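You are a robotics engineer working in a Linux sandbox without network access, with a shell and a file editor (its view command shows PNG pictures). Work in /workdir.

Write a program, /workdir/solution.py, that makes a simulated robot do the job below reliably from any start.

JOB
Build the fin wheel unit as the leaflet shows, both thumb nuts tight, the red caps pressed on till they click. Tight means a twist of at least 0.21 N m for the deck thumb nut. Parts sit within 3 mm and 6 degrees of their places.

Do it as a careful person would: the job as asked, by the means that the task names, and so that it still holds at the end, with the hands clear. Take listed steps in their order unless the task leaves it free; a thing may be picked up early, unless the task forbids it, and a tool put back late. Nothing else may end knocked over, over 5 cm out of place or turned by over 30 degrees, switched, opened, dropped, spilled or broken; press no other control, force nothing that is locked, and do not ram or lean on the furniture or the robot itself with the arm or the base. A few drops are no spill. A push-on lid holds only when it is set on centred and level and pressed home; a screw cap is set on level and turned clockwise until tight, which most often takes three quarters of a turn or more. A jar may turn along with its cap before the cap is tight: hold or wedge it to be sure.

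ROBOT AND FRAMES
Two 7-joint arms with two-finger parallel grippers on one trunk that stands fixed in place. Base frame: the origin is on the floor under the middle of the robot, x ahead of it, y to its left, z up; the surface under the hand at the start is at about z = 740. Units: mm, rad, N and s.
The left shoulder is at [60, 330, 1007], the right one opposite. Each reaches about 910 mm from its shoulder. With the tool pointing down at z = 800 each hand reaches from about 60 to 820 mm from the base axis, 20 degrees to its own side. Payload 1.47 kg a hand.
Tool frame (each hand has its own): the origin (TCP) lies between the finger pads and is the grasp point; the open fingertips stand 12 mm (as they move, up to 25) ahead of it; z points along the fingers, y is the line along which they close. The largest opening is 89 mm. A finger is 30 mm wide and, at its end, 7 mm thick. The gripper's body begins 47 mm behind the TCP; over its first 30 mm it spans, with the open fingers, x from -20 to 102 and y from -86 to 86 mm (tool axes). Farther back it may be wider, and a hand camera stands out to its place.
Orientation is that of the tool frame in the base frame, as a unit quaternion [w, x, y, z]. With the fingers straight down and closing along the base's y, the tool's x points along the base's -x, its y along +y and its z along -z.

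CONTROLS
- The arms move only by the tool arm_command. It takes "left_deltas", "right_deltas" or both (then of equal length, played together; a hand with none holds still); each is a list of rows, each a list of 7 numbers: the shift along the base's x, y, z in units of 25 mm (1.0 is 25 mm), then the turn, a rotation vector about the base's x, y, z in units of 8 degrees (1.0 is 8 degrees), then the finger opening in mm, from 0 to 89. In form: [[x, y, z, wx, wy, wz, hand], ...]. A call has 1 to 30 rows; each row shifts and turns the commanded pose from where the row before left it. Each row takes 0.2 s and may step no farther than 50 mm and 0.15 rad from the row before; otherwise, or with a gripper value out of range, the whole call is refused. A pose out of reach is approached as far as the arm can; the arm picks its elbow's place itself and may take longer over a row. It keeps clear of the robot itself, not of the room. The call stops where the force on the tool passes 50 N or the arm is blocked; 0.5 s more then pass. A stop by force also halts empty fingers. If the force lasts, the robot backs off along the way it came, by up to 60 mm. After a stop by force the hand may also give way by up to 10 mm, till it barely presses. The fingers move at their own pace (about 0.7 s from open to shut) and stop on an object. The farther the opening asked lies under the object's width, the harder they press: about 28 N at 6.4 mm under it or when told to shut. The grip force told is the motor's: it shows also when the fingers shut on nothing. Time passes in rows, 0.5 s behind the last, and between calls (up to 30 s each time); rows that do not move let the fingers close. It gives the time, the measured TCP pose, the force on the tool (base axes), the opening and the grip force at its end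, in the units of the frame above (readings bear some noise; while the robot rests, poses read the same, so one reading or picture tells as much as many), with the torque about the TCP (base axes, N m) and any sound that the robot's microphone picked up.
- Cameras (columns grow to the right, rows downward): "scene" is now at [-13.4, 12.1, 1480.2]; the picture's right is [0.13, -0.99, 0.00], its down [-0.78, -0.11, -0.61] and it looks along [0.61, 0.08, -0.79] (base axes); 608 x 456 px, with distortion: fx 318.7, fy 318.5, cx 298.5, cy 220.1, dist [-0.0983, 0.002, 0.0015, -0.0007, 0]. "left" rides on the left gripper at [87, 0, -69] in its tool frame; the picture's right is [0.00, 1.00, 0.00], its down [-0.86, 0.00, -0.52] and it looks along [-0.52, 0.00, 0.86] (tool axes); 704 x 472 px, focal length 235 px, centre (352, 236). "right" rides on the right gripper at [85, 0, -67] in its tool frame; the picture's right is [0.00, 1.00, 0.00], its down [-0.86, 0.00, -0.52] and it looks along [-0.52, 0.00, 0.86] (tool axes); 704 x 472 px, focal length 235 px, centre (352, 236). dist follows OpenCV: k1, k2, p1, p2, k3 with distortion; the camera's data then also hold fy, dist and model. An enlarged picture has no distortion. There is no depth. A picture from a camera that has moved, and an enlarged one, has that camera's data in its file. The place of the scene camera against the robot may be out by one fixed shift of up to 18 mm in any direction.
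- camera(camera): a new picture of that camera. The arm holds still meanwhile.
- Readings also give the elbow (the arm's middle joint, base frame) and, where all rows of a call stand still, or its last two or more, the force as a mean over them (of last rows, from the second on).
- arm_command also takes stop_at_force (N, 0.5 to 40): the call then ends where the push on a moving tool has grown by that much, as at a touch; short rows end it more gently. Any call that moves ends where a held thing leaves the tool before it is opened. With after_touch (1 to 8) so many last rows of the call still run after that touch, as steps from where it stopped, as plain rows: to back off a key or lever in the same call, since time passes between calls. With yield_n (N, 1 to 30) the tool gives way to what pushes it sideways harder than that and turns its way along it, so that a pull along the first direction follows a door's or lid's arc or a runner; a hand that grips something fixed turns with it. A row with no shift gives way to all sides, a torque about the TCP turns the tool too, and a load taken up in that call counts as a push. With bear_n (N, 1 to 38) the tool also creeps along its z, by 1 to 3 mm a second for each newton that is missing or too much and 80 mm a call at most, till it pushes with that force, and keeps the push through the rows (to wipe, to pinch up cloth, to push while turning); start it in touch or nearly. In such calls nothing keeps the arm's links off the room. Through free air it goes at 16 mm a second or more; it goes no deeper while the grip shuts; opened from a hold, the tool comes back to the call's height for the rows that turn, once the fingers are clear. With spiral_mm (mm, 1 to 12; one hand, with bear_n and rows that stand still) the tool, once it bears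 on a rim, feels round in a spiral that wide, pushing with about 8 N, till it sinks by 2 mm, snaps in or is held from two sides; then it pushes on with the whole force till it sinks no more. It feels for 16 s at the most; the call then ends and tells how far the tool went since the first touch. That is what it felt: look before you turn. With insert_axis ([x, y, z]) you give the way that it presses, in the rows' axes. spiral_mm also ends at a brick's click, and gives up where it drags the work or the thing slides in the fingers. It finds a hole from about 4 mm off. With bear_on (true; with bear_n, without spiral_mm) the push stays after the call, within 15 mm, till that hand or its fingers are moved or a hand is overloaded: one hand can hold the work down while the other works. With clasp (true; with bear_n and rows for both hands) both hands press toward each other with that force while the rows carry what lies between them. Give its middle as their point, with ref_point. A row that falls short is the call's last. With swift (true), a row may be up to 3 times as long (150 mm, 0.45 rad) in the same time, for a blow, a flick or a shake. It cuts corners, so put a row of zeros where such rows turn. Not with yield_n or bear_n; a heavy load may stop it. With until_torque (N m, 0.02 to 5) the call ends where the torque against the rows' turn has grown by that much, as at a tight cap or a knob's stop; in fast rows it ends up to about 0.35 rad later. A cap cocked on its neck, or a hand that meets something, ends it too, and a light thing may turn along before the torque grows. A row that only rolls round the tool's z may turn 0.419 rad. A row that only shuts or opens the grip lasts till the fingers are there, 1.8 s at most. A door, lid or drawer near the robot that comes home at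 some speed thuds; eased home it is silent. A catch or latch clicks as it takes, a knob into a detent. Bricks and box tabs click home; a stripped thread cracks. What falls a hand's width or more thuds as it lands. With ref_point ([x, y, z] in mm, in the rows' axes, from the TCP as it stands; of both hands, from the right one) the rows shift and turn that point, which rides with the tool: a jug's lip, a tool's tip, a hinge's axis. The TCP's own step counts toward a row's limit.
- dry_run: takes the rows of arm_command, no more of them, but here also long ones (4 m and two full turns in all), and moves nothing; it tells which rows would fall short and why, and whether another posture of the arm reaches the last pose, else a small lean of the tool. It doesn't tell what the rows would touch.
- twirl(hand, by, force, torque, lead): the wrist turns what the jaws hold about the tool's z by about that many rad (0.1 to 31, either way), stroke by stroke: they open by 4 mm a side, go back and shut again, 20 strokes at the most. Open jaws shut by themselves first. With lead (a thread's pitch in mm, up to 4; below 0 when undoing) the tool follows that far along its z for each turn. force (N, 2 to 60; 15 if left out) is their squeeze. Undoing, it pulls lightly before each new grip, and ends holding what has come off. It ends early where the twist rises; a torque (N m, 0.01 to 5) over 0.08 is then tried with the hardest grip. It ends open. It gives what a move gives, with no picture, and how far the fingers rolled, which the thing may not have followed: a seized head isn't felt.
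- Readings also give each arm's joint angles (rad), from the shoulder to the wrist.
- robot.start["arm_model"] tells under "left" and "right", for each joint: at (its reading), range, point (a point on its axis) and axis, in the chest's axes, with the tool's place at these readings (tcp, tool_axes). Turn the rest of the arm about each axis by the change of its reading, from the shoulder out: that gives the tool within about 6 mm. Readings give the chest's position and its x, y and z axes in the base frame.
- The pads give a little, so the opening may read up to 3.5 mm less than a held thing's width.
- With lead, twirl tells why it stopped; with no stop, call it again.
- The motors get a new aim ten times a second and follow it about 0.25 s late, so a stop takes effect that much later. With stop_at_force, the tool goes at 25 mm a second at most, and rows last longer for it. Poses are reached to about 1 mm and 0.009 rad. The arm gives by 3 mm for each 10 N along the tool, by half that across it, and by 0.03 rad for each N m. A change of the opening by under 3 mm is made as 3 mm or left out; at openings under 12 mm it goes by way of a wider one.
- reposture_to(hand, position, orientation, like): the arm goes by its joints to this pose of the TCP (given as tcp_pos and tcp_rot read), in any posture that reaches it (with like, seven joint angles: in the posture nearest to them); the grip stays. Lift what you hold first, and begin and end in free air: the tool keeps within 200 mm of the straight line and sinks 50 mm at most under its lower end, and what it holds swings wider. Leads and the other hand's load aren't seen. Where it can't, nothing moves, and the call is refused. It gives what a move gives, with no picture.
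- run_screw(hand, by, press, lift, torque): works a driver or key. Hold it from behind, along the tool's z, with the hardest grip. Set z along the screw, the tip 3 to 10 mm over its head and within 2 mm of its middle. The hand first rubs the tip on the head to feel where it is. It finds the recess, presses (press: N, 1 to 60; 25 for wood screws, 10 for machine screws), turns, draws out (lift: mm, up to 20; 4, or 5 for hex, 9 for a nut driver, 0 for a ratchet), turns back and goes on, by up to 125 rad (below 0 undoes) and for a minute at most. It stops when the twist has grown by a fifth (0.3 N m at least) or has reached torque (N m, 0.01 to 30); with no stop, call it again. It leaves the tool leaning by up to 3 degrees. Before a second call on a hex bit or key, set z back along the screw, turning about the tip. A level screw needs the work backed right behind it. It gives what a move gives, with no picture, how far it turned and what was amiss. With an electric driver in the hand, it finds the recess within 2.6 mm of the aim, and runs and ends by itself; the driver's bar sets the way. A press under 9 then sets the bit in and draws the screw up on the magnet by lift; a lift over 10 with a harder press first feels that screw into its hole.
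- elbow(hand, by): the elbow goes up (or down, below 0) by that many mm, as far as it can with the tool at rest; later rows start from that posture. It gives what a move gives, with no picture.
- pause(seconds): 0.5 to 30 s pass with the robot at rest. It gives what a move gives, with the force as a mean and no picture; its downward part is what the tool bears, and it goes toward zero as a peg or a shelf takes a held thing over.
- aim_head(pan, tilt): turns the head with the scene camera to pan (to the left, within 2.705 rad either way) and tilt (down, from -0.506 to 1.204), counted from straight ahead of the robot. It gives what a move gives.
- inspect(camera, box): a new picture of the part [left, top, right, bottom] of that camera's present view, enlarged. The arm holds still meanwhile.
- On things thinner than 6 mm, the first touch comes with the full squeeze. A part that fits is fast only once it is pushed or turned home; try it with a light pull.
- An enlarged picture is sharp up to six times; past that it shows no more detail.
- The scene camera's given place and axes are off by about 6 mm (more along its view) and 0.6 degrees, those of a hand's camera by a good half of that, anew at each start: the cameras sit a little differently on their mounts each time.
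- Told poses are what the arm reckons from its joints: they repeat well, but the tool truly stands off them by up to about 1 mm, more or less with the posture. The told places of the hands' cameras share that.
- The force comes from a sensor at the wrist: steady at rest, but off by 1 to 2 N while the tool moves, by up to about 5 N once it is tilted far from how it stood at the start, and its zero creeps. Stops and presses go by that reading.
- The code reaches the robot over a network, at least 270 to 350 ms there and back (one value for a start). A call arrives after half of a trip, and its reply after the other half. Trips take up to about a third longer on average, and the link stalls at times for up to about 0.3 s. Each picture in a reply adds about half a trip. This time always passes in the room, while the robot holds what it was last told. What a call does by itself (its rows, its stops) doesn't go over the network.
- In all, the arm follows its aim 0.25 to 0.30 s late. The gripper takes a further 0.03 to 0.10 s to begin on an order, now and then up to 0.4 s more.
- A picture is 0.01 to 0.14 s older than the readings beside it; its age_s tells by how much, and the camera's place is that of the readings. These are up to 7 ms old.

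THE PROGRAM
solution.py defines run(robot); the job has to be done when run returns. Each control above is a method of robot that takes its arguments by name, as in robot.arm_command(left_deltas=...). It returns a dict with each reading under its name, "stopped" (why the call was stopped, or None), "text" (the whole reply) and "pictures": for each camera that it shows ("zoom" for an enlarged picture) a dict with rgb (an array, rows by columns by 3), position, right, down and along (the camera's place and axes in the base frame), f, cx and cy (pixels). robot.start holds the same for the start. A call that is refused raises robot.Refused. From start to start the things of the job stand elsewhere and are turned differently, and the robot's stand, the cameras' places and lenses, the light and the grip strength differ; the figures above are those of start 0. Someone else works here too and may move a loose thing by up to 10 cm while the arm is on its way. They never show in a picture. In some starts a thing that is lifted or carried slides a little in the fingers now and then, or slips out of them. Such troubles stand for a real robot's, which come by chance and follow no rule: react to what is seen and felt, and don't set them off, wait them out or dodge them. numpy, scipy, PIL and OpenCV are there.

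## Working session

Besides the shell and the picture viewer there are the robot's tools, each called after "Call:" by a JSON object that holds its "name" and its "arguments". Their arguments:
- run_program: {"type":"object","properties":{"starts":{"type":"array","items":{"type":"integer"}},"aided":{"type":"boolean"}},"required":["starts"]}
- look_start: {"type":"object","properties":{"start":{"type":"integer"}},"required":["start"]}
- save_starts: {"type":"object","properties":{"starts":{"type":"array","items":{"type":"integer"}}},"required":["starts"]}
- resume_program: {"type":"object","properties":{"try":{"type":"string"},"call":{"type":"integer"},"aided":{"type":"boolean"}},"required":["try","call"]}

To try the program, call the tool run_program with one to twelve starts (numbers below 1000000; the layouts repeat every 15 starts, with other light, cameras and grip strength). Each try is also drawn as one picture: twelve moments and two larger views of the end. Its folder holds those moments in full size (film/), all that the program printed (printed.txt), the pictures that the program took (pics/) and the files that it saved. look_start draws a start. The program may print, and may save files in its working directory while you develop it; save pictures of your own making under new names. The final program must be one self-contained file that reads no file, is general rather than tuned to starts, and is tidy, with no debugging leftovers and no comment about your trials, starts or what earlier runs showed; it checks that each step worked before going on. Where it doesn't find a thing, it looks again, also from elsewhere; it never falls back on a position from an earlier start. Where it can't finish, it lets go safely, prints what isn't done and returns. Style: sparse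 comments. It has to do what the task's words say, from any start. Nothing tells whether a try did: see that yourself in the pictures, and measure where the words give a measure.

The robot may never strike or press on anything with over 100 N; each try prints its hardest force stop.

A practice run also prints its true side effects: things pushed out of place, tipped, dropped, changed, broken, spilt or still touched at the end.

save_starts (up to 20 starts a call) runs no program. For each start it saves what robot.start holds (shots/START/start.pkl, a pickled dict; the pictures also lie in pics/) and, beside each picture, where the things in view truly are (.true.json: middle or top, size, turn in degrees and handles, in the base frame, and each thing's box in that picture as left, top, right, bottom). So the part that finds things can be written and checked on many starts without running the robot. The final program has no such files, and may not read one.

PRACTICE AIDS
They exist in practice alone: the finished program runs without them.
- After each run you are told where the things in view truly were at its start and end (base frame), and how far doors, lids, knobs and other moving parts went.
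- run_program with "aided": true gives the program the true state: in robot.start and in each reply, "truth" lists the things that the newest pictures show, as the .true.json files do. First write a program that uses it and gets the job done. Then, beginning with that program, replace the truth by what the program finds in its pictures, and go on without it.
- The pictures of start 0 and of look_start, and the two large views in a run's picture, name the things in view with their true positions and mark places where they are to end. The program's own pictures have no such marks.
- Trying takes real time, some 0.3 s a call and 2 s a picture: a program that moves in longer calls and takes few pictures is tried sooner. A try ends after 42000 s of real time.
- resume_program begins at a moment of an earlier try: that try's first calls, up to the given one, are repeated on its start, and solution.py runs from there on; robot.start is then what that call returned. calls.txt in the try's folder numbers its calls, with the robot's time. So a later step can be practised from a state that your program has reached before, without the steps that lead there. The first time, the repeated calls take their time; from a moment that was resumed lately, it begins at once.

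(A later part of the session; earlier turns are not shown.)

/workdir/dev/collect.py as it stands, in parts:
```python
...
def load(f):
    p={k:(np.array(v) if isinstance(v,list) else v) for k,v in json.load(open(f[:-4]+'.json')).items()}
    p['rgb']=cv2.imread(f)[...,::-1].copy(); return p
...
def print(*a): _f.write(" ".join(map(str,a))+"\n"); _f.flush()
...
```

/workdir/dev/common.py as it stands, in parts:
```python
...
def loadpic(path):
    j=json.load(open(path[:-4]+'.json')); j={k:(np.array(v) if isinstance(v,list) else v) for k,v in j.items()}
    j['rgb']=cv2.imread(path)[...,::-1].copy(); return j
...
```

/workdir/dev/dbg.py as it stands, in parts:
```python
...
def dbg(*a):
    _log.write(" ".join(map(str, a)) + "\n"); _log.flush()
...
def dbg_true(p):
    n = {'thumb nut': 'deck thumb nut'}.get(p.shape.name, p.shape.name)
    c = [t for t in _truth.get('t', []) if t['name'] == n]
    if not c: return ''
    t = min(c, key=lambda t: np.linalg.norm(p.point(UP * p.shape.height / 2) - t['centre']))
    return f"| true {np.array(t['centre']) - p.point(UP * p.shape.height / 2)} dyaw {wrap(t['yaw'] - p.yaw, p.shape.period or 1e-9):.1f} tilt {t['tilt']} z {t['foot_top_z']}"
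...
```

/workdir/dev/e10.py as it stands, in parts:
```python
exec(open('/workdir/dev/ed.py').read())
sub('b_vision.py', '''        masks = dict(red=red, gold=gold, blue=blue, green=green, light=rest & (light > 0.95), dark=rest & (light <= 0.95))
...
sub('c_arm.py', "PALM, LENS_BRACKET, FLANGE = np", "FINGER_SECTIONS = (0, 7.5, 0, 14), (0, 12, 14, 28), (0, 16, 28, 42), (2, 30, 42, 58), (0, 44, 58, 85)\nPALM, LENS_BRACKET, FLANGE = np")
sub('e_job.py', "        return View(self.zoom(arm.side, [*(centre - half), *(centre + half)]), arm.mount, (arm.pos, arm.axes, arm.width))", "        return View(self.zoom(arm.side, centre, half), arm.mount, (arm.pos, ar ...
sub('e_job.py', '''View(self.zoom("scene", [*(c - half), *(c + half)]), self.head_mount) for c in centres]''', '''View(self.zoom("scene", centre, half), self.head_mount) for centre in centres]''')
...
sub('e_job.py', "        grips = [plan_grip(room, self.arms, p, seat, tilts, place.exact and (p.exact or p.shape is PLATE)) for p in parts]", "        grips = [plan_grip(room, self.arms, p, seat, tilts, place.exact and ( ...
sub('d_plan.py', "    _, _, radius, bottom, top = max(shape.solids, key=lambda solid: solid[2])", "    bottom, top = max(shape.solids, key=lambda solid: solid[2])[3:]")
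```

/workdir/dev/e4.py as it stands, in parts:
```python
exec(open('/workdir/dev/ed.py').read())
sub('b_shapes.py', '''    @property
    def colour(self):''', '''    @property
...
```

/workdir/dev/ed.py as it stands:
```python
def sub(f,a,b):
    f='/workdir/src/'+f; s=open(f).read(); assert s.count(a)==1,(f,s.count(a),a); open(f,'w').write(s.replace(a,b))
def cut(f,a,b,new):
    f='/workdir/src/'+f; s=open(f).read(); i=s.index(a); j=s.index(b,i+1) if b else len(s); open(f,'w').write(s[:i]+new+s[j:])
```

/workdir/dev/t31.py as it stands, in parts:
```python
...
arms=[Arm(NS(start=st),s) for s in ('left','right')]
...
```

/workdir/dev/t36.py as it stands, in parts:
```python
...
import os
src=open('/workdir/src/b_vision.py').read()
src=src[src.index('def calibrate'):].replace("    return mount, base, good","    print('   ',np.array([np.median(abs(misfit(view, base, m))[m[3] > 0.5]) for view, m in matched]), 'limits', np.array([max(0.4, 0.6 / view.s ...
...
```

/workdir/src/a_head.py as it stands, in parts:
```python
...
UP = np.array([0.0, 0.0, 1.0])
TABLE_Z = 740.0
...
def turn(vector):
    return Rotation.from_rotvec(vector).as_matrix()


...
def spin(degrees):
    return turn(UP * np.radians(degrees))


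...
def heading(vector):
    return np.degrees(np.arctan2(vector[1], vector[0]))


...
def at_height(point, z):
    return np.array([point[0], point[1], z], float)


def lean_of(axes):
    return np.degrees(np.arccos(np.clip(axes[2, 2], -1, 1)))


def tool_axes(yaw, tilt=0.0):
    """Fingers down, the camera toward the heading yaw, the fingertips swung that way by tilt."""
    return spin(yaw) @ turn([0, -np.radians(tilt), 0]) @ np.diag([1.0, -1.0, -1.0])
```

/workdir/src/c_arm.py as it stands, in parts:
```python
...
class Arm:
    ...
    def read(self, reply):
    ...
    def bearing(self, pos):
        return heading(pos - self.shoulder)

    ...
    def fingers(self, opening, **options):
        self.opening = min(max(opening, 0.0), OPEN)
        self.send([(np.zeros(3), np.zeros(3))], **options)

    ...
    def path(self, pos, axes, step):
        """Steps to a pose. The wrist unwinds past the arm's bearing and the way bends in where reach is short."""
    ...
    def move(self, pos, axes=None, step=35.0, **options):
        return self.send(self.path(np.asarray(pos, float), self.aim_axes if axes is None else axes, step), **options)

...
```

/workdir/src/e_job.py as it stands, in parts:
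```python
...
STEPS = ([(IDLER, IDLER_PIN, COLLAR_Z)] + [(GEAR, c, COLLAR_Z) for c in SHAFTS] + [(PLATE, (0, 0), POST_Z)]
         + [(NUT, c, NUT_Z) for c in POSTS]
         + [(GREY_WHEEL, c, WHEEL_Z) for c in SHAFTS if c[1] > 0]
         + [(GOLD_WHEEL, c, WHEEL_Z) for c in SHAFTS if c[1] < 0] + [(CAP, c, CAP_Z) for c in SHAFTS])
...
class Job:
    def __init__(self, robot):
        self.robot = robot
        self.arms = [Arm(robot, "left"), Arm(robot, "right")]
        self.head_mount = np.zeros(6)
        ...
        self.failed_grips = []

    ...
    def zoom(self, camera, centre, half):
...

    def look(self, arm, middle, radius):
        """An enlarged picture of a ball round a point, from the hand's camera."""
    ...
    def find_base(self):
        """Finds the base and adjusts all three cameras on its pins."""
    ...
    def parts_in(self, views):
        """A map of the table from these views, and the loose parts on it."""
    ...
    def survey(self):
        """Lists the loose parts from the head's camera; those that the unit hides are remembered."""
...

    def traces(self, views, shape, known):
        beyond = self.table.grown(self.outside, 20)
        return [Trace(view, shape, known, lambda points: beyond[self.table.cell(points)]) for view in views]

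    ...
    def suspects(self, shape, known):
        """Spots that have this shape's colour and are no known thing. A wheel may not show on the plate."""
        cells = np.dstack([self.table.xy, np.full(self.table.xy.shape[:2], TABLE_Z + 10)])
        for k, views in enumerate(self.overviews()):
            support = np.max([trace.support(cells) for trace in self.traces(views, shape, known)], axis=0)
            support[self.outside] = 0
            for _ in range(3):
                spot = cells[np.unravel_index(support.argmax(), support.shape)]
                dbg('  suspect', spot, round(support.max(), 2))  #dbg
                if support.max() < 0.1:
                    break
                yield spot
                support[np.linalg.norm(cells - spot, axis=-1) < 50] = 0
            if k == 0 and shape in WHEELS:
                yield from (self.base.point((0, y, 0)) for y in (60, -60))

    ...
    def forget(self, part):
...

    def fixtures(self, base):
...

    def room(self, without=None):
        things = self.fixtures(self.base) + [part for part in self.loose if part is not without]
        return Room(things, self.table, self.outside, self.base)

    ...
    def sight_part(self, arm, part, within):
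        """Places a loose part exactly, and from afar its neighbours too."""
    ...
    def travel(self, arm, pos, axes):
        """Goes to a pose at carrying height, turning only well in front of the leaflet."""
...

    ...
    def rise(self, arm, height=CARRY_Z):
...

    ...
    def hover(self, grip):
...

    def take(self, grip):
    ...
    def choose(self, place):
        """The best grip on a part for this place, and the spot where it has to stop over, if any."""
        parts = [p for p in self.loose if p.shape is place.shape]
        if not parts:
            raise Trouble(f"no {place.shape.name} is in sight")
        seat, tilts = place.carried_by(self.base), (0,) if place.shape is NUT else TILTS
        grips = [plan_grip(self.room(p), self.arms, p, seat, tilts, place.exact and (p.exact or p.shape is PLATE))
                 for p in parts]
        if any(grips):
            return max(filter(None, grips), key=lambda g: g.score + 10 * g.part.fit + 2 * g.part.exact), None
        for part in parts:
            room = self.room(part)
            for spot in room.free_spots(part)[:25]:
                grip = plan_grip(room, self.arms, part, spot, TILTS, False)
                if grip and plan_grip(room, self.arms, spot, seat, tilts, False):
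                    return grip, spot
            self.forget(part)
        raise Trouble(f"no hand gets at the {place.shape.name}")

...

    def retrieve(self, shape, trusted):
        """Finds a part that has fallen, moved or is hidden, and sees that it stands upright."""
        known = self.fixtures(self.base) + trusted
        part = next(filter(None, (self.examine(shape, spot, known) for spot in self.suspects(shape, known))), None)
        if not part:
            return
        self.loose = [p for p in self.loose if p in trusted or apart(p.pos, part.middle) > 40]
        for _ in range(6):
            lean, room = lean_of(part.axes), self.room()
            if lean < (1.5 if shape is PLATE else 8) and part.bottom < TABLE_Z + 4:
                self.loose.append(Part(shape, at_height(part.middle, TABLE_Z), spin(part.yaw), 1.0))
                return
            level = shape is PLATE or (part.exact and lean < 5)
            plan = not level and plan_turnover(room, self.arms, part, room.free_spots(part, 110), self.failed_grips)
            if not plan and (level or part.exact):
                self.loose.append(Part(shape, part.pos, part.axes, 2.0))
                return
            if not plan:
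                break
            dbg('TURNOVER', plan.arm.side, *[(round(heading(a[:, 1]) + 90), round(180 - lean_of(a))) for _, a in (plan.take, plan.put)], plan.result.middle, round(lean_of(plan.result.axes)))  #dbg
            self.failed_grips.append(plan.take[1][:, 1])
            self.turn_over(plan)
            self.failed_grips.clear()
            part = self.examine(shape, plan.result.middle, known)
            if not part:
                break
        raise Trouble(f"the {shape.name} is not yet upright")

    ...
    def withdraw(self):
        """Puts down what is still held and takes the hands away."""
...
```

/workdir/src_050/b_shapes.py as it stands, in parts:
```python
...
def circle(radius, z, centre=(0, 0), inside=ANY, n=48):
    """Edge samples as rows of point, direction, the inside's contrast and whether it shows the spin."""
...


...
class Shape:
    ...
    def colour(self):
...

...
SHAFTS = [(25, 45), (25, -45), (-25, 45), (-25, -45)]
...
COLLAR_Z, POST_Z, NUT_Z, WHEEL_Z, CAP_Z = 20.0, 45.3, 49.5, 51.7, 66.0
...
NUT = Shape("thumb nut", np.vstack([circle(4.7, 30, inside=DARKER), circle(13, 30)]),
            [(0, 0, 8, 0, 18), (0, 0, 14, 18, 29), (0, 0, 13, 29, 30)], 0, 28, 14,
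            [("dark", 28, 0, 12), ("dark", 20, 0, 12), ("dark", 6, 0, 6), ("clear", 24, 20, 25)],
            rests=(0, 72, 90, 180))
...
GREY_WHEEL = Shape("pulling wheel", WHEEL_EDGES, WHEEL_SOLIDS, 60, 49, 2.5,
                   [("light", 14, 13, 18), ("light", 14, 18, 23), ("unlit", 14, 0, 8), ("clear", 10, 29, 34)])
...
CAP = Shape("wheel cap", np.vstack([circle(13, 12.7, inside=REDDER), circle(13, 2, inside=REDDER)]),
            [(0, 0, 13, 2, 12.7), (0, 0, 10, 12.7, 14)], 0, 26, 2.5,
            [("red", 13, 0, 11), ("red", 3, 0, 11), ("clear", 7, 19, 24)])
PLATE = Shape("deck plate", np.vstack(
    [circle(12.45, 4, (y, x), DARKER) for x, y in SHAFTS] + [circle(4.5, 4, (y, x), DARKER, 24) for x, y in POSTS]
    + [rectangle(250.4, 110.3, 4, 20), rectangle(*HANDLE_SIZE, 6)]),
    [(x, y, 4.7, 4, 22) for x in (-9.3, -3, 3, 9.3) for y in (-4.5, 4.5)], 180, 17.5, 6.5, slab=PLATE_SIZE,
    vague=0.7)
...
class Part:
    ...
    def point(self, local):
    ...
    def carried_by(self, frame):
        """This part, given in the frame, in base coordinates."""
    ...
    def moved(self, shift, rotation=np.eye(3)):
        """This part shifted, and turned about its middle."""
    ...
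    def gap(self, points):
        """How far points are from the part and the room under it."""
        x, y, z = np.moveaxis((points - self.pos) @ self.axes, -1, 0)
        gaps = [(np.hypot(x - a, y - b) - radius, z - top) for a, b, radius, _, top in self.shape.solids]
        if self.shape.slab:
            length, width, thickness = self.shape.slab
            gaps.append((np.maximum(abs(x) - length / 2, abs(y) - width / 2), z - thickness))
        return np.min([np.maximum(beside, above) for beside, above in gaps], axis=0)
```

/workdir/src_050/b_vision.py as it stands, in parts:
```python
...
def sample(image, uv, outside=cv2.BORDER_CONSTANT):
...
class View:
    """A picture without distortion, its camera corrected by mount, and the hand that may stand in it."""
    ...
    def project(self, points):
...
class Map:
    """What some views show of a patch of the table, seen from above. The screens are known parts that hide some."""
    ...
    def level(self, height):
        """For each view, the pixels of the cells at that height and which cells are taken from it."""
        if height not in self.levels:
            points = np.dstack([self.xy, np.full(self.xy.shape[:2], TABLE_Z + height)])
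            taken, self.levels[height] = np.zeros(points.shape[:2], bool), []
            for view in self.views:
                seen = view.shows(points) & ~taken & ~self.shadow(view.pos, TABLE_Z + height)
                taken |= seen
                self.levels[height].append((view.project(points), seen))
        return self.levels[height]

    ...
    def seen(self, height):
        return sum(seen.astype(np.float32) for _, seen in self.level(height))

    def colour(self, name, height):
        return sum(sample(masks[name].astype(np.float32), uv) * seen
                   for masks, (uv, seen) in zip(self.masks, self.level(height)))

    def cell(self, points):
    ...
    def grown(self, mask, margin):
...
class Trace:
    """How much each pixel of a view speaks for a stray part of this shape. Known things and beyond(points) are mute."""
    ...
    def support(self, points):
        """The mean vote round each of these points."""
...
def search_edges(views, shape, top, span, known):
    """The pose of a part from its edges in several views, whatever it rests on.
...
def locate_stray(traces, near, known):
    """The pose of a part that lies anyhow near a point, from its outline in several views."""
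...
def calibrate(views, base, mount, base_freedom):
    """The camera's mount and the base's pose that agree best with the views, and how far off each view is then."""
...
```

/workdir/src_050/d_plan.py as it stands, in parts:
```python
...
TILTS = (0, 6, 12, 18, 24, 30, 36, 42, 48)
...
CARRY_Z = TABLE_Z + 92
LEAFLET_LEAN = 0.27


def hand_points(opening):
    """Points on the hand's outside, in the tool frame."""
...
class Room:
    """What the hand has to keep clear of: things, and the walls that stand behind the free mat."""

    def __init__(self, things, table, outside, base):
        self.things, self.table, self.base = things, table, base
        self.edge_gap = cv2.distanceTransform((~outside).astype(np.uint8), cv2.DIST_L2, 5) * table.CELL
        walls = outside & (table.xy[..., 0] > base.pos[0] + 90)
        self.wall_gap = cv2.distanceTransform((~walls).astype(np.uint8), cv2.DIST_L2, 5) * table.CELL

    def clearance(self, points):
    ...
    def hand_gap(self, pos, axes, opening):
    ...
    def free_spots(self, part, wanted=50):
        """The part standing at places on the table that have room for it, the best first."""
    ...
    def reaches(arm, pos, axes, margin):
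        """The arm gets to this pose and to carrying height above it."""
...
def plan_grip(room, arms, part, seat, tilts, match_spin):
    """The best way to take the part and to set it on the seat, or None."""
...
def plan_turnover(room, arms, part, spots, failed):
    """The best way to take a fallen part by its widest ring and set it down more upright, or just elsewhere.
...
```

View /workdir/dev/o.png

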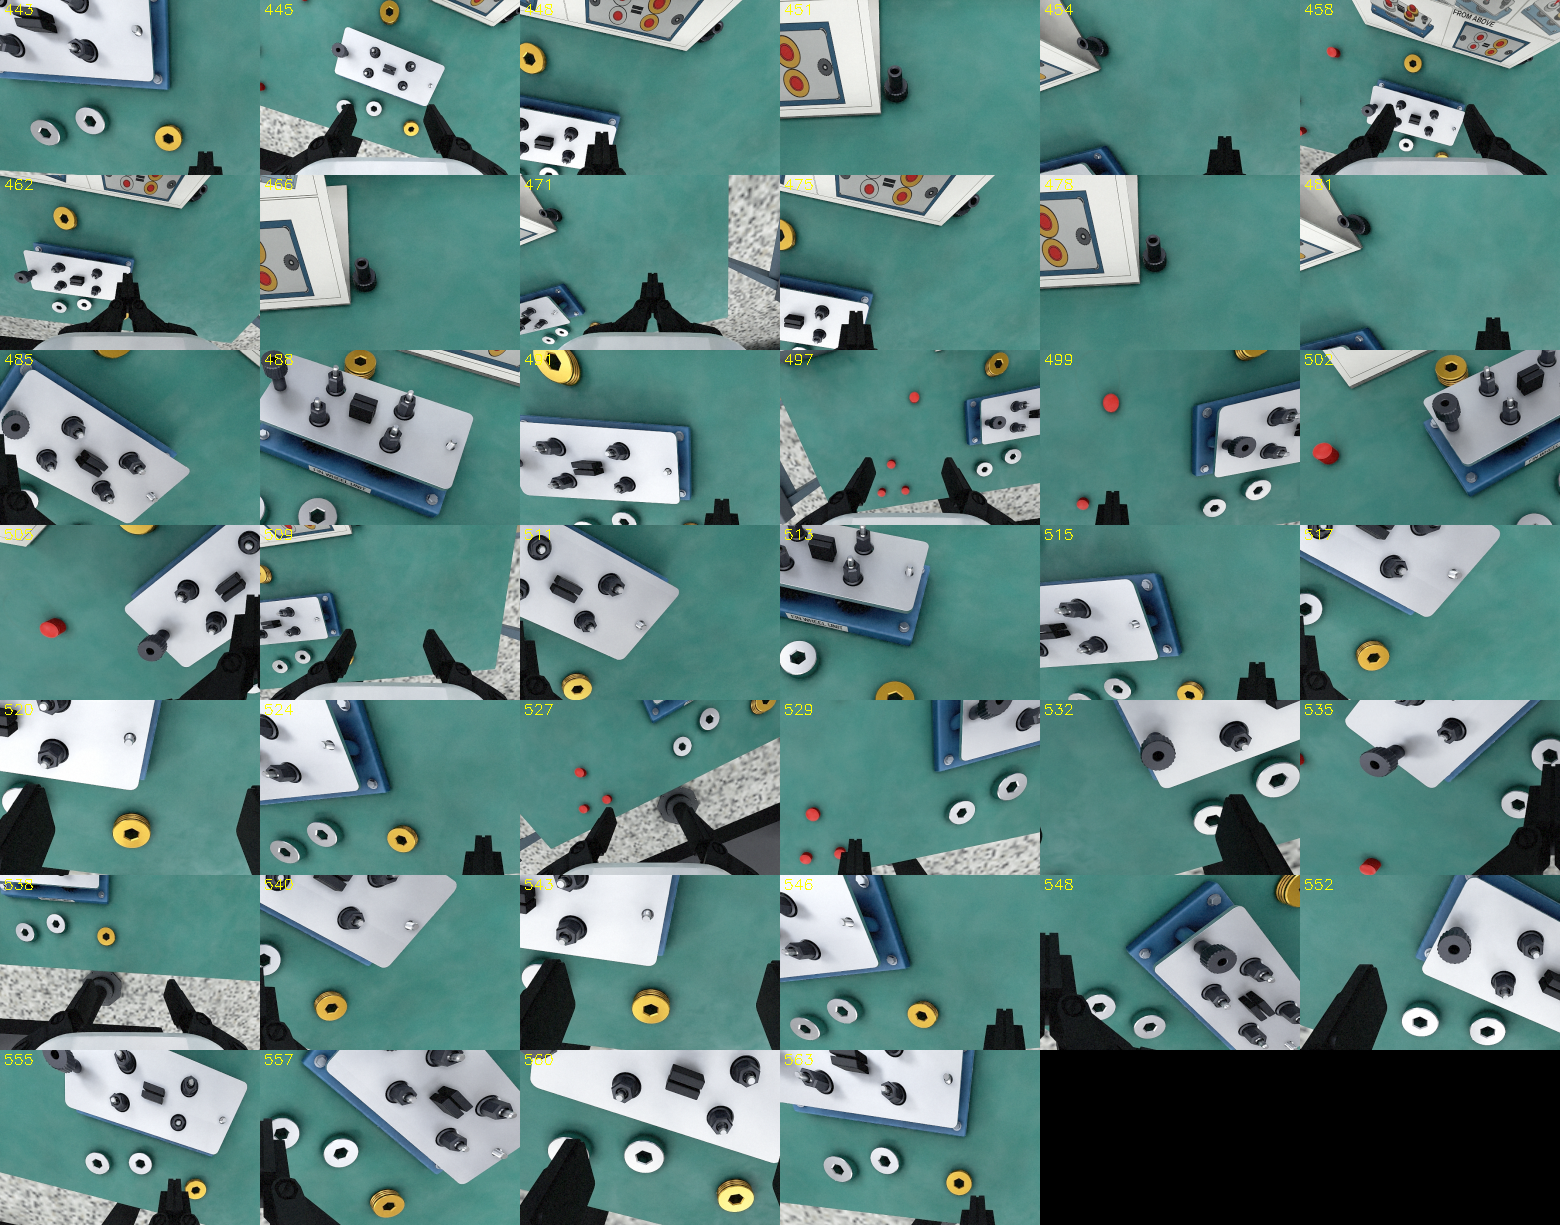

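```bash
cd /workdir && sed -n 1,14p dev/t31.py | cut -c1-200; cat > dev/r45.py <<'E'
exec(open('/workdir/dev/common.py').read())
import os,types
RUN='/workdir/runs/050_start1045/pics/'
def pic(n): return loadpic(RUN+'%03d_zoom.png'%n)
nums=sorted(int(os.path.basename(f).split('_')[0]) for f in glob.glob(RUN+'*zoom.png'))
hv=[View(pic(n),np.zeros(6)) for n in nums[:3]]
base=Map(hv,(400,-500),(950,500)).base()
ml,base,_=calibrate([View(pic(n),np.zeros(6)) for n in nums[3:7]],base,np.zeros(6),(50,50,.7,10))
mr,base,_=calibrate([View(pic(n),np.zeros(6)) for n in nums[7:11]],base,np.zeros(6),(50,50,.7,10))
hm=calibrate(hv[:1],base,np.zeros(6),(0,0,0,0))[0]
start=pickle.load(open('/workdir/shots/0/start.pkl','rb'))
job=Job(types.SimpleNamespace(start=start)); job.base=base; job.head_mount=hm
job.table,job.loose=job.parts_in([View(pic(n),hm) for n in (44,45,46)])
for shape,centre,height in STEPS[:7]: job.built.append(Part(shape,at_height(centre,height),spin(90)))
job.table,job.loose=job.parts_in([View(pic(n),hm) for n in (412,413,414)])
def handview(n,opening):
    p=pic(n); arm=job.arms[1]
    v=View(p,mr); return v
E
cat > dev/t38.py <<'E'
exec(open('/workdir/dev/r45.py').read())
print([(p.shape.name[:5],p.pos[:2].round(),round(p.fit,2)) for p in job.loose])
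known=job.fixtures(base)+[p for p in job.loose if p.shape is not NUT]
for trio in ((448,451,454),(462,466,471),(475,478,481)):
    views=[handview(n,0) for n in trio]
    for margin in (20,10,3):
        beyond=job.table.grown(job.outside,margin)
        tr=[Trace(v,NUT,known,lambda p:beyond[job.table.cell(p)]) for v in views]
        p=locate_stray(tr,np.array([900,-345,750.]),known); print(trio,margin,p.middle,round(lean_of(p.axes)),round(p.fit,2),p.exact)
nut=Part(NUT,np.array([911,-339,770.]),turn([np.pi,0,0]))
job.loose=[p for p in job.loose if p.shape is not NUT]
room=job.room()
print('wall gap at nut',room.wall_gap[job.table.cell(nut.pos)])
print(plan_turnover(room,job.arms,nut,room.free_spots(nut,110),[]))
im=np.dstack([job.outside*255]*3).astype('u1'); im[...,1]=np.maximum(im[...,1],job.table.colour('green',0)*110)
c=job.table.cell(nut.pos); cv2.circle(im,(int(c[1]),int(c[0])),7,(0,0,255),1)
cv2.imwrite('dev/o.png',cv2.resize(im[::-1,::-1],None,fx=1.6,fy=1.6,interpolation=cv2.INTER_NEAREST))
E
python3 dev/t38.py
```

```text
exec(open('/workdir/dev/common.py').read())
from types import SimpleNamespace as NS
st=pickle.load(open(sorted(glob.glob('/workdir/shots/*/start.pkl'))[0],'rb'))
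arms=[Arm(NS(start=st),s) for s in ('left','right')]
def room_of(d):
    t=Map([],d['low'],d['low']+2*np.array(d['oshape'])); out=np.unpackbits(d['outside'])[:np.prod(d['oshape'])].reshape(d['oshape'])>0
    t.xy=t.xy[:out.shape[0],:out.shape[1]]
    return Room(d['known'],t,out,d['known'][0])
for run,idx in (('044_start1007',-1),('044_start1006',-1),('044_start3',-1)):
    for d in exams(run): pass
    r=room_of(d); p=d['part']; failed=[]
    print(run,p.shape.name,p.middle,round(lean_of(p.axes)),[(k.shape.name[:4],k.pos.round()) for k in d['known'] if k.gap(p.middle)<40])
    for k in range(3):
        pl=plan_turnover(r,arms,p,r.free_spots(p,110)[:60],failed)
[('wheel', array([490., 256.]), 0.98), ('wheel', array([497., 339.]), 0.97), ('pulli', array([547., -97.]), 0.97), ('wheel', array([594., 280.]), 0.97), ('pulli', array([520., -10.]), 0.97), ('seali', array([ 522., -233.]), 0.96), ('wheel', array([774., 171.]), 0.94), ('seali', array([807., -51.]), 0.9), ('thumb', array([ 895., -338.]), 0.81)]
(448, 451, 454) 20 [ 901. -309.  788.] 103 0.11 False
(448, 451, 454) 10 [ 910.  -339.5  755. ] 180 0.36 False
(448, 451, 454) 3 [ 910.  -340.5  755. ] 180 0.5 False
(462, 466, 471) 20 [ 891. -309.  802.] 66 0.06 False
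(462, 466, 471) 10 [ 910.  -339.5  755. ] 180 0.38 False
(462, 466, 471) 3 [ 910.  -339.5  755. ] 180 0.51 False
(475, 478, 481) 20 [ 903. -313.  793.] 95 0.08 False
(475, 478, 481) 10 [ 910. -340.  755.] 180 0.35 False
(475, 478, 481) 3 [ 911. -340.  755.] 180 0.49 False
wall gap at nut 8.0
None
```

View /workdir/dev/o.png

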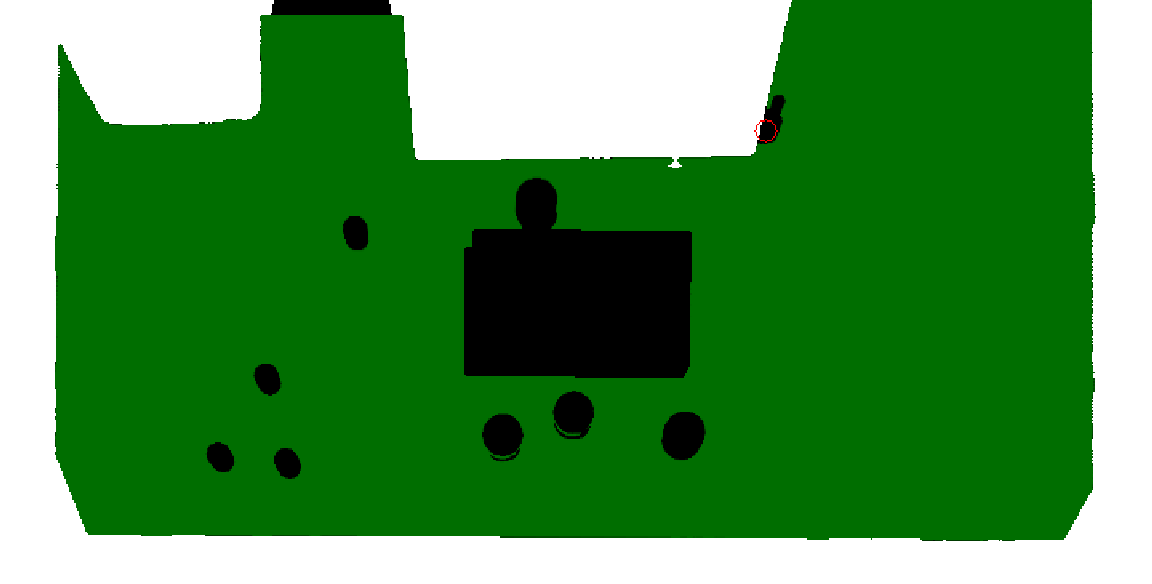

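```bash
cd /workdir && python3 - <<'E'
exec(open('/workdir/dev/ed.py').read())
sub('b_vision.py','''        """For each view, the pixels of the cells at that height and which cells are taken from it."""
''','''        """The pixels of the cells at that height, and for each view which cells are taken from it."""
''')
sub('b_vision.py','''            taken, self.levels[height] = np.zeros(points.shape[:2], bool), []
''','''            taken, pixels, shares = np.zeros(points.shape[:2], bool), np.zeros(self.xy.shape, np.float32), []
''')
sub('b_vision.py','''                self.levels[height].append((view.project(points), seen))
''','''                pixels[seen] = view.project(points[seen])
                shares.append(seen)
            self.levels[height] = pixels, shares
''')
sub('b_vision.py','''        return sum(seen.astype(np.float32) for _, seen in self.level(height))
''','''        return sum(seen.astype(np.float32) for seen in self.level(height)[1])
''')
sub('b_vision.py','''        return sum(sample(masks[name].astype(np.float32), uv) * seen
                   for masks, (uv, seen) in zip(self.masks, self.level(height)))
''','''        pixels, shares = self.level(height)
        return sum(sample(masks[name].astype(np.float32), pixels) * seen for masks, seen in zip(self.masks, shares))
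''')
sub('b_shapes.py','''        gaps = [(np.hypot(x - a, y - b) - radius, z - top) for a, b, radius, _, top in self.shape.solids]
        if self.shape.slab:
            length, width, thickness = self.shape.slab
            gaps.append((np.maximum(abs(x) - length / 2, abs(y) - width / 2), z - thickness))
        return np.min([np.maximum(beside, above) for beside, above in gaps], axis=0)
''','''        gap = np.inf
        for a, b, radius, _, top in self.shape.solids:
            gap = np.minimum(gap, np.maximum(np.hypot(x - a, y - b) - radius, z - top))
        if self.shape.slab:
            length, width, thickness = self.shape.slab
            gap = np.minimum(gap, np.max([abs(x) - length / 2, abs(y) - width / 2, z - thickness], axis=0))
        return gap
''')
E
python3 dev/t37.py; cat > dev/t39.py <<'E'
import resource,tracemalloc
exec(open('/workdir/dev/r45.py').read())
def stage(name,f):
    tracemalloc.start(); t=time.time(); r=f(); c,p=tracemalloc.get_traced_memory(); tracemalloc.stop()
    print(name,'kept',c>>20,'peak',p>>20,'maxrss',resource.getrusage(resource.RUSAGE_SELF).ru_maxrss//1024,round(time.time()-t,1)); return r
stage('none',lambda:0)
cap=[p for p in job.loose if p.shape is CAP][0]
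seat=Part(CAP,base.point(at_height(SHAFTS[0],CAP_Z)))
stage('grip',lambda:plan_grip(job.room(cap),job.arms,cap,seat,TILTS,False))
stage('spots',lambda:job.room(cap).free_spots(cap))
stage('spots plate',lambda:job.room(cap).free_spots(Part(PLATE,cap.pos)))
known=job.fixtures(base)
views=[handview(n,0) for n in (431,434,436)]
stage('edges',lambda:search_edges(views,GREY_WHEEL,base.point(76*UP),(70,75,16,50),known))
stage('stray',lambda:locate_stray(job.traces(views,NUT,known),np.array([900,-345,750.]),known))
stage('suspects',lambda:next(job.suspects(NUT,known)))
job.loose=[p for p in job.loose if p.shape is not NUT]
nut=Part(NUT,np.array([911,-339,770.]),turn([np.pi,0,0]))
for slack in (0,5,10,15,20,25,30):
    room=job.room(); room.wall_gap=np.where(room.wall_gap>0,room.wall_gap,-cv2.distanceTransform((room.wall_gap==0).astype('u1'),cv2.DIST_L2,5)*2)+slack
    pl=plan_turnover(room,job.arms,nut,room.free_spots(nut,110),[])
    print(slack,pl and (pl.arm.side,[(round(heading(a[:,1])+90),round(180-lean_of(a))) for _,a in (pl.take,pl.put)],pl.take[0],pl.opening,round(lean_of(pl.result.axes))))
E
python3 dev/t39.py
```

```text
imports (82, 82)
23 (104, 104)
base kept 0 peak 23 rss (130, 143) 0.2
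cal kept 0 peak 27 rss (133, 148) 0.5
map kept 11 peak 18 rss (147, 148) 0.0
surr kept 3 peak 31 rss (147, 175) 0.1
plate kept 2 peak 28 rss (158, 175) 0.1
small kept 33 peak 68 rss (212, 222) 1.6
14
none kept 0 peak 0 maxrss 252 0.0
grip kept 0 peak 12 maxrss 252 0.4
spots kept 0 peak 3 maxrss 252 0.0
spots plate kept 0 peak 7 maxrss 252 0.1
edges kept 0 peak 60 maxrss 281 4.4
stray kept 0 peak 26 maxrss 281 2.3
suspects kept 6 peak 25 maxrss 281 0.1
0 None
5 None
10 None
15 None
20 None
25 None
30 ('right', [(30, 60), (-3, 30)], array([ 899.76, -345.49,  767.09]), np.float64(40.000000000000036), 90)
```

```bash
cd /workdir && cat > dev/t40.py <<'E'
exec(open('/workdir/dev/r45.py').read())
job.loose=[]
room=job.room(); rng=np.random.default_rng(1)
src=[]
for s in range(15):
    fs=glob.glob(f'/workdir/shots/{s}/pics/*scene.true.json')+glob.glob(f'/workdir/shots/{s}/*scene.true.json')
    if not fs: continue
    t=json.load(open(fs[0])); t=t if isinstance(t,list) else t.get('things',t.get('truth'))
    src+=[(x['name'],x.get('centre',x.get('middle'))) for x in t if 'nut' in x['name'] or 'cap' in x['name']]
print(len(src))
D=[66,80,103,106,87,204,116,59,63,142,230,270,100,200,25,24]
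spots={sh:room.free_spots(Part(sh,np.zeros(3)),110) for sh in (NUT,CAP)}
im=np.dstack([job.outside*255]*3).astype('u1'); res={}
t0=time.time()
while time.time()-t0<200:
    name,c=src[rng.integers(len(src))]; sh=NUT if 'nut' in name else CAP
    a=rng.uniform(0,7); m=np.array([c[0],c[1],0])+rng.choice(D)*np.array([np.cos(a),np.sin(a),0]); m[2]=750
    if job.outside[job.table.cell(m)] and not room.wall_gap[job.table.cell(m)]==0: k='off'
    elif room.wall_gap[job.table.cell(m)]==0:
        k='wall' if abs(m[1])<600 else 'off'
        if k=='wall':
            while room.wall_gap[job.table.cell(m)]<rng.uniform(13,60): m[0]-=2
            k=None
    else: k=None
    if base.gap(m)<15: continue
    if not k:
        if m[0]<740 and abs(m[1])<520: k='ok'
        else:
            lean=rng.choice([72,180] if sh is NUT else [90,180])
            p=Part(sh,m).moved(0,spin(rng.uniform(0,360))@turn([0,np.radians(lean),0])); p.pos[2]+=740-p.bottom
            k='ok' if plan_turnover(room,job.arms,p,spots[sh],[]) else 'none'
    res[k]=res.get(k,0)+1
    c=job.table.cell(m); cv2.circle(im,(int(c[1]),int(c[0])),2,dict(ok=(0,200,0),off=(255,0,0),none=(0,0,255))[k],-1)
print(res)
cv2.imwrite('dev/o.png',cv2.resize(im[::-1,::-1],None,fx=1.6,fy=1.6,interpolation=cv2.INTER_NEAREST))
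E
python3 dev/t40.py
```

```text
90
{'ok': 1118, 'off': 120, 'none': 65}
```

View /workdir/dev/o.png

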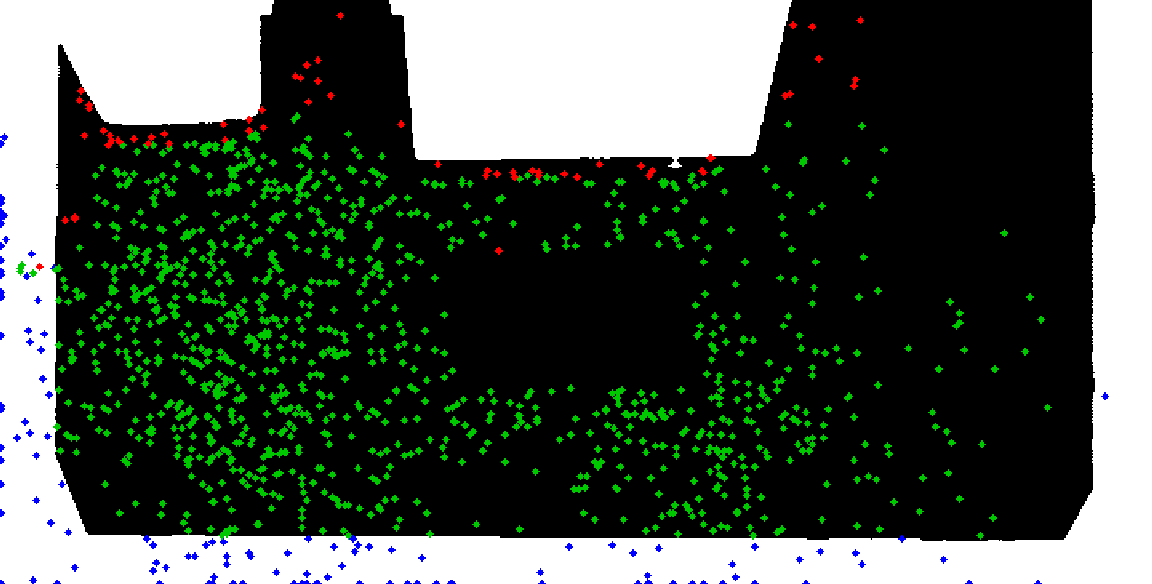

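```bash
cd /workdir && python3 - <<'E'
exec(open('/workdir/dev/ed.py').read())
sub('d_plan.py','''LEAFLET_LEAN = 0.27
''','''LEAFLET_LEAN = 0.27
WALL_SLACKS = (0, 6, 12)     # how much nearer the hand may feel its way to a wall where nothing else works
''')
sub('d_plan.py','''    def __init__(self, things, table, outside, base):''','''    def __init__(self, things, table, outside, base, slack):''')
sub('d_plan.py','''        walls = outside & (table.xy[..., 0] > base.pos[0] + 90)
        self.wall_gap = cv2.distanceTransform((~walls).astype(np.uint8), cv2.DIST_L2, 5) * table.CELL
''','''        no_wall = table.grown(~outside | (table.xy[..., 0] <= base.pos[0] + 90), slack)
        self.wall_gap = cv2.distanceTransform(no_wall.astype(np.uint8), cv2.DIST_L2, 5) * table.CELL
''')
sub('e_job.py','''    def room(self, without=None):''','''    def room(self, without=None, slack=0):''')
sub('e_job.py','''Room(things, self.table, self.outside, self.base)''','''Room(things, self.table, self.outside, self.base, slack)''')
sub('e_job.py','''self.table.grown(self.outside, 20)''','''self.table.grown(self.outside, 4)''')
sub('e_job.py','''        for part in parts:
            room = self.room(part)
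            for spot in room.free_spots(part)[:25]:''','''        for slack, part in product(WALL_SLACKS, parts):
            room = self.room(part, slack)
            for spot in room.free_spots(part)[:25]:''')
sub('e_job.py','''                    return grip, spot
            self.forget(part)
''','''                    return grip, spot
        self.loose = [p for p in self.loose if p.shape is not place.shape]
''')
sub('e_job.py','''            lean, room = lean_of(part.axes), self.room()
''','''            lean = lean_of(part.axes)
''')
sub('e_job.py','''            plan = not level and plan_turnover(room, self.arms, part, room.free_spots(part, 110), self.failed_grips)
''','''            plan = not level and self.turnover_for(part)
''')
sub('e_job.py','''    def retrieve(self, shape, trusted):''','''    def turnover_for(self, part):
        spots = self.room().free_spots(part, 110)
        plans = (plan_turnover(self.room(None, s), self.arms, part, spots, self.failed_grips) for s in WALL_SLACKS)
        return next(filter(None, plans), None)

    def retrieve(self, shape, trusted):''')
E
sed -i "s/'ok' if plan_turnover(room,job.arms,p,spots\[sh\],\[\]) else 'none'/'ok' if job.turnover_for(p) else 'none'/; s/<200/<150/" dev/t40.py; python3 dev/t40.py &
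cat > dev/t41.py <<'E'
exec(open('/workdir/dev/r45.py').read())
known=job.fixtures(base)+[p for p in job.loose if p.shape is not NUT]
cells=np.dstack([job.table.xy,np.full(job.table.xy.shape[:2],750.)])
for name,views in [('head',job.table.views)]+[(n,[handview(n,0)]) for n in (445,458,497,509,527,538)]:
  for shape in (NUT,GREY_WHEEL):
    for margin in (20,4):
        beyond=job.table.grown(job.outside,margin)
        s=np.max([Trace(v,shape,known,lambda p:beyond[job.table.cell(p)]).support(cells) for v in views],axis=0); s[job.outside]=0; out=[]
        for _ in range(3):
            spot=cells[np.unravel_index(s.argmax(),s.shape)]
            if s.max()<.1: break
            out.append((int(spot[0]),int(spot[1]),round(float(s.max()),2))); s[np.linalg.norm(cells-spot,axis=-1)<50]=0
        print(name,shape.name[:5],margin,out)
E
python3 dev/t41.py; wait
```

```text
head thumb 20 [(632, 18, 0.22), (646, -183, 0.18), (608, -127, 0.15)]
head thumb 4 [(908, -343, 0.89), (632, 18, 0.22), (646, -183, 0.18)]
head pulli 20 []
head pulli 4 []
445 thumb 20 [(492, -423, 1.0), (474, -549, 1.0), (536, -359, 1.0)]
445 thumb 4 [(492, -423, 1.0), (474, -549, 1.0), (536, -359, 1.0)]
445 pulli 20 [(448, -453, 0.91), (444, -503, 0.86), (444, -403, 0.85)]
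445 pulli 4 [(440, -459, 0.99), (438, -409, 0.97), (438, -509, 0.9)]
458 thumb 20 [(468, 52, 1.0), (604, -417, 1.0), (646, -343, 1.0)]
458 thumb 4 [(462, 68, 1.0), (604, -417, 1.0), (646, -343, 1.0)]
458 pulli 20 [(480, -175, 1.0), (516, -303, 1.0), (532, -355, 1.0)]
458 pulli 4 [(968, -369, 1.0), (470, -141, 1.0), (516, -303, 1.0)]
497 thumb 20 [(500, 476, 1.0), (540, 420, 1.0), (460, 68, 1.0)]
497 thumb 4 [(494, 490, 1.0), (446, 66, 1.0), (540, 420, 1.0)]
497 pulli 20 []
497 pulli 4 [(422, -65, 0.54), (422, -125, 0.53), (422, -15, 0.51)]
509 thumb 20 [(458, -103, 1.0), (486, -145, 1.0), (492, -557, 1.0)]
509 thumb 4 [(442, -603, 1.0), (454, -95, 1.0), (474, -141, 1.0)]
509 pulli 20 []
509 pulli 4 [(424, -161, 0.6), (420, -401, 0.51), (424, 74, 0.48)]
527 thumb 20 [(442, 280, 1.0), (628, 18, 0.81), (430, 330, 0.76)]
527 thumb 4 [(434, 288, 1.0), (422, 338, 0.98), (628, 18, 0.81)]
527 pulli 20 []
527 pulli 4 [(414, -31, 0.59), (414, -103, 0.59), (414, -221, 0.58)]
538 thumb 20 [(628, -219, 0.68), (638, 20, 0.59), (608, -89, 0.11)]
538 thumb 4 [(414, -199, 0.86), (416, -261, 0.84), (628, -219, 0.68)]
538 pulli 20 [(632, 34, 0.34)]
538 pulli 4 [(412, -565, 0.66), (414, -39, 0.63), (412, -399, 0.62)]
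90
{'ok': 702, 'off': 80, 'none': 22}
```

```bash
cd /workdir && python3 - <<'E'
exec(open('/workdir/dev/ed.py').read())
sub('e_job.py','''    def traces(self, views, shape, known):
        beyond = self.table.grown(self.outside, 4)''','''    def traces(self, views, shape, known, margin=4):
        beyond = self.table.grown(self.outside, margin)''')
sub('e_job.py','''            support = np.max([trace.support(cells) for trace in self.traces(views, shape, known)], axis=0)
''','''            traces = self.traces(views, shape, known, 20 if k else 4)
            support = np.max([trace.support(cells) for trace in traces], axis=0)
''')
E
cat > dev/x_wall.py <<'E'


def lay_at_wall(job, shape, y):
    part = min((p for p in job.loose if p.shape is shape), key=lambda p: p.pos[0])
    arm = job.arms[0 if y > job.base.pos[1] else 1]
    grip = plan_grip(job.room(part), [arm], part, part, (0,), False) or plan_grip(job.room(part), job.arms, part, part, (0, 6, 12), False)
    job.hover(grip); job.sight_part(grip.arm, part, 11); job.take(grip); arm = grip.arm
    job.rise(arm)
    held, arm.held = arm.held, None
    room = job.room(None, 12)
    x = next(x for x in range(780, 1000, 2) if job.outside[job.table.cell(np.array([x, y, 0.]))])
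    for back, tilt, roll in product(range(14, 70, 3), (60, 50), (0, 15, -15)):
        spot = np.array([x - back, y, TABLE_Z])
        axes = tool_axes(arm.bearing(spot) + roll, tilt)
        p = held.carried_by(Part(None, np.zeros(3), axes))
        low = min(p.bottom, (hand_points(shape.grip + 12) @ axes.T)[:, 2].min())
        pos = at_height(spot - p.middle, TABLE_Z - low + 2)
        if room.reaches(arm, pos, axes, 8) and room.hand_gap(pos, axes, shape.grip + 12) > 0: break
    dbg('LAY', shape.name, 'wall', x, 'back', back, tilt, roll)
    job.travel(arm, at_height(pos, CARRY_Z + 50), axes)
    arm.move(pos, axes, 6, stop_at_force=5)
    arm.fingers(shape.grip + 12); job.rise(arm)
    arm.fingers(0)
    job.look(arm, spot, 100)
    dbg('LIES', dbg_true(Part(shape, spot)))


def run(robot):
    job = Job(robot)
    for arm in job.arms:
        arm.move([470, arm.sign * 380, 1000], tool_axes(arm.sign * 100))
    job.find_base(); job.survey()
    turnover_for = job.turnover_for
    def told(part):
        spots = job.room().free_spots(part, 110)
        dbg('SLACKS', [bool(plan_turnover(job.room(None, s), job.arms, part, spots, [])) for s in WALL_SLACKS])
        return turnover_for(part)
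    job.turnover_for = told
    for shape, y in ((NUT, job.base.pos[1] - 170), (CAP, job.base.pos[1] + 170), (CAP, 500)):
        try:
            lay_at_wall(job, shape, y)
            trusted = list(job.loose)
            for _ in range(3):
                try:
                    job.rise(job.arms[0], CARRY_Z + 30); job.rise(job.arms[1], CARRY_Z + 30)
                    job.survey(); job.loose = list(trusted)
                    job.retrieve(shape, trusted)
                    dbg('RESULT', shape.name, len(job.loose) - len(trusted), job.loose[-1].pos, job.loose[-1].fit)
                    break
                except Trouble as t:
                    dbg('RETRY', t)
        except (Trouble, StopIteration) as t:
            dbg('GAVE UP', t)
    job.withdraw()
E
python3 dev/build.py dev/x_wall.py
```

```text
1872 lines
```

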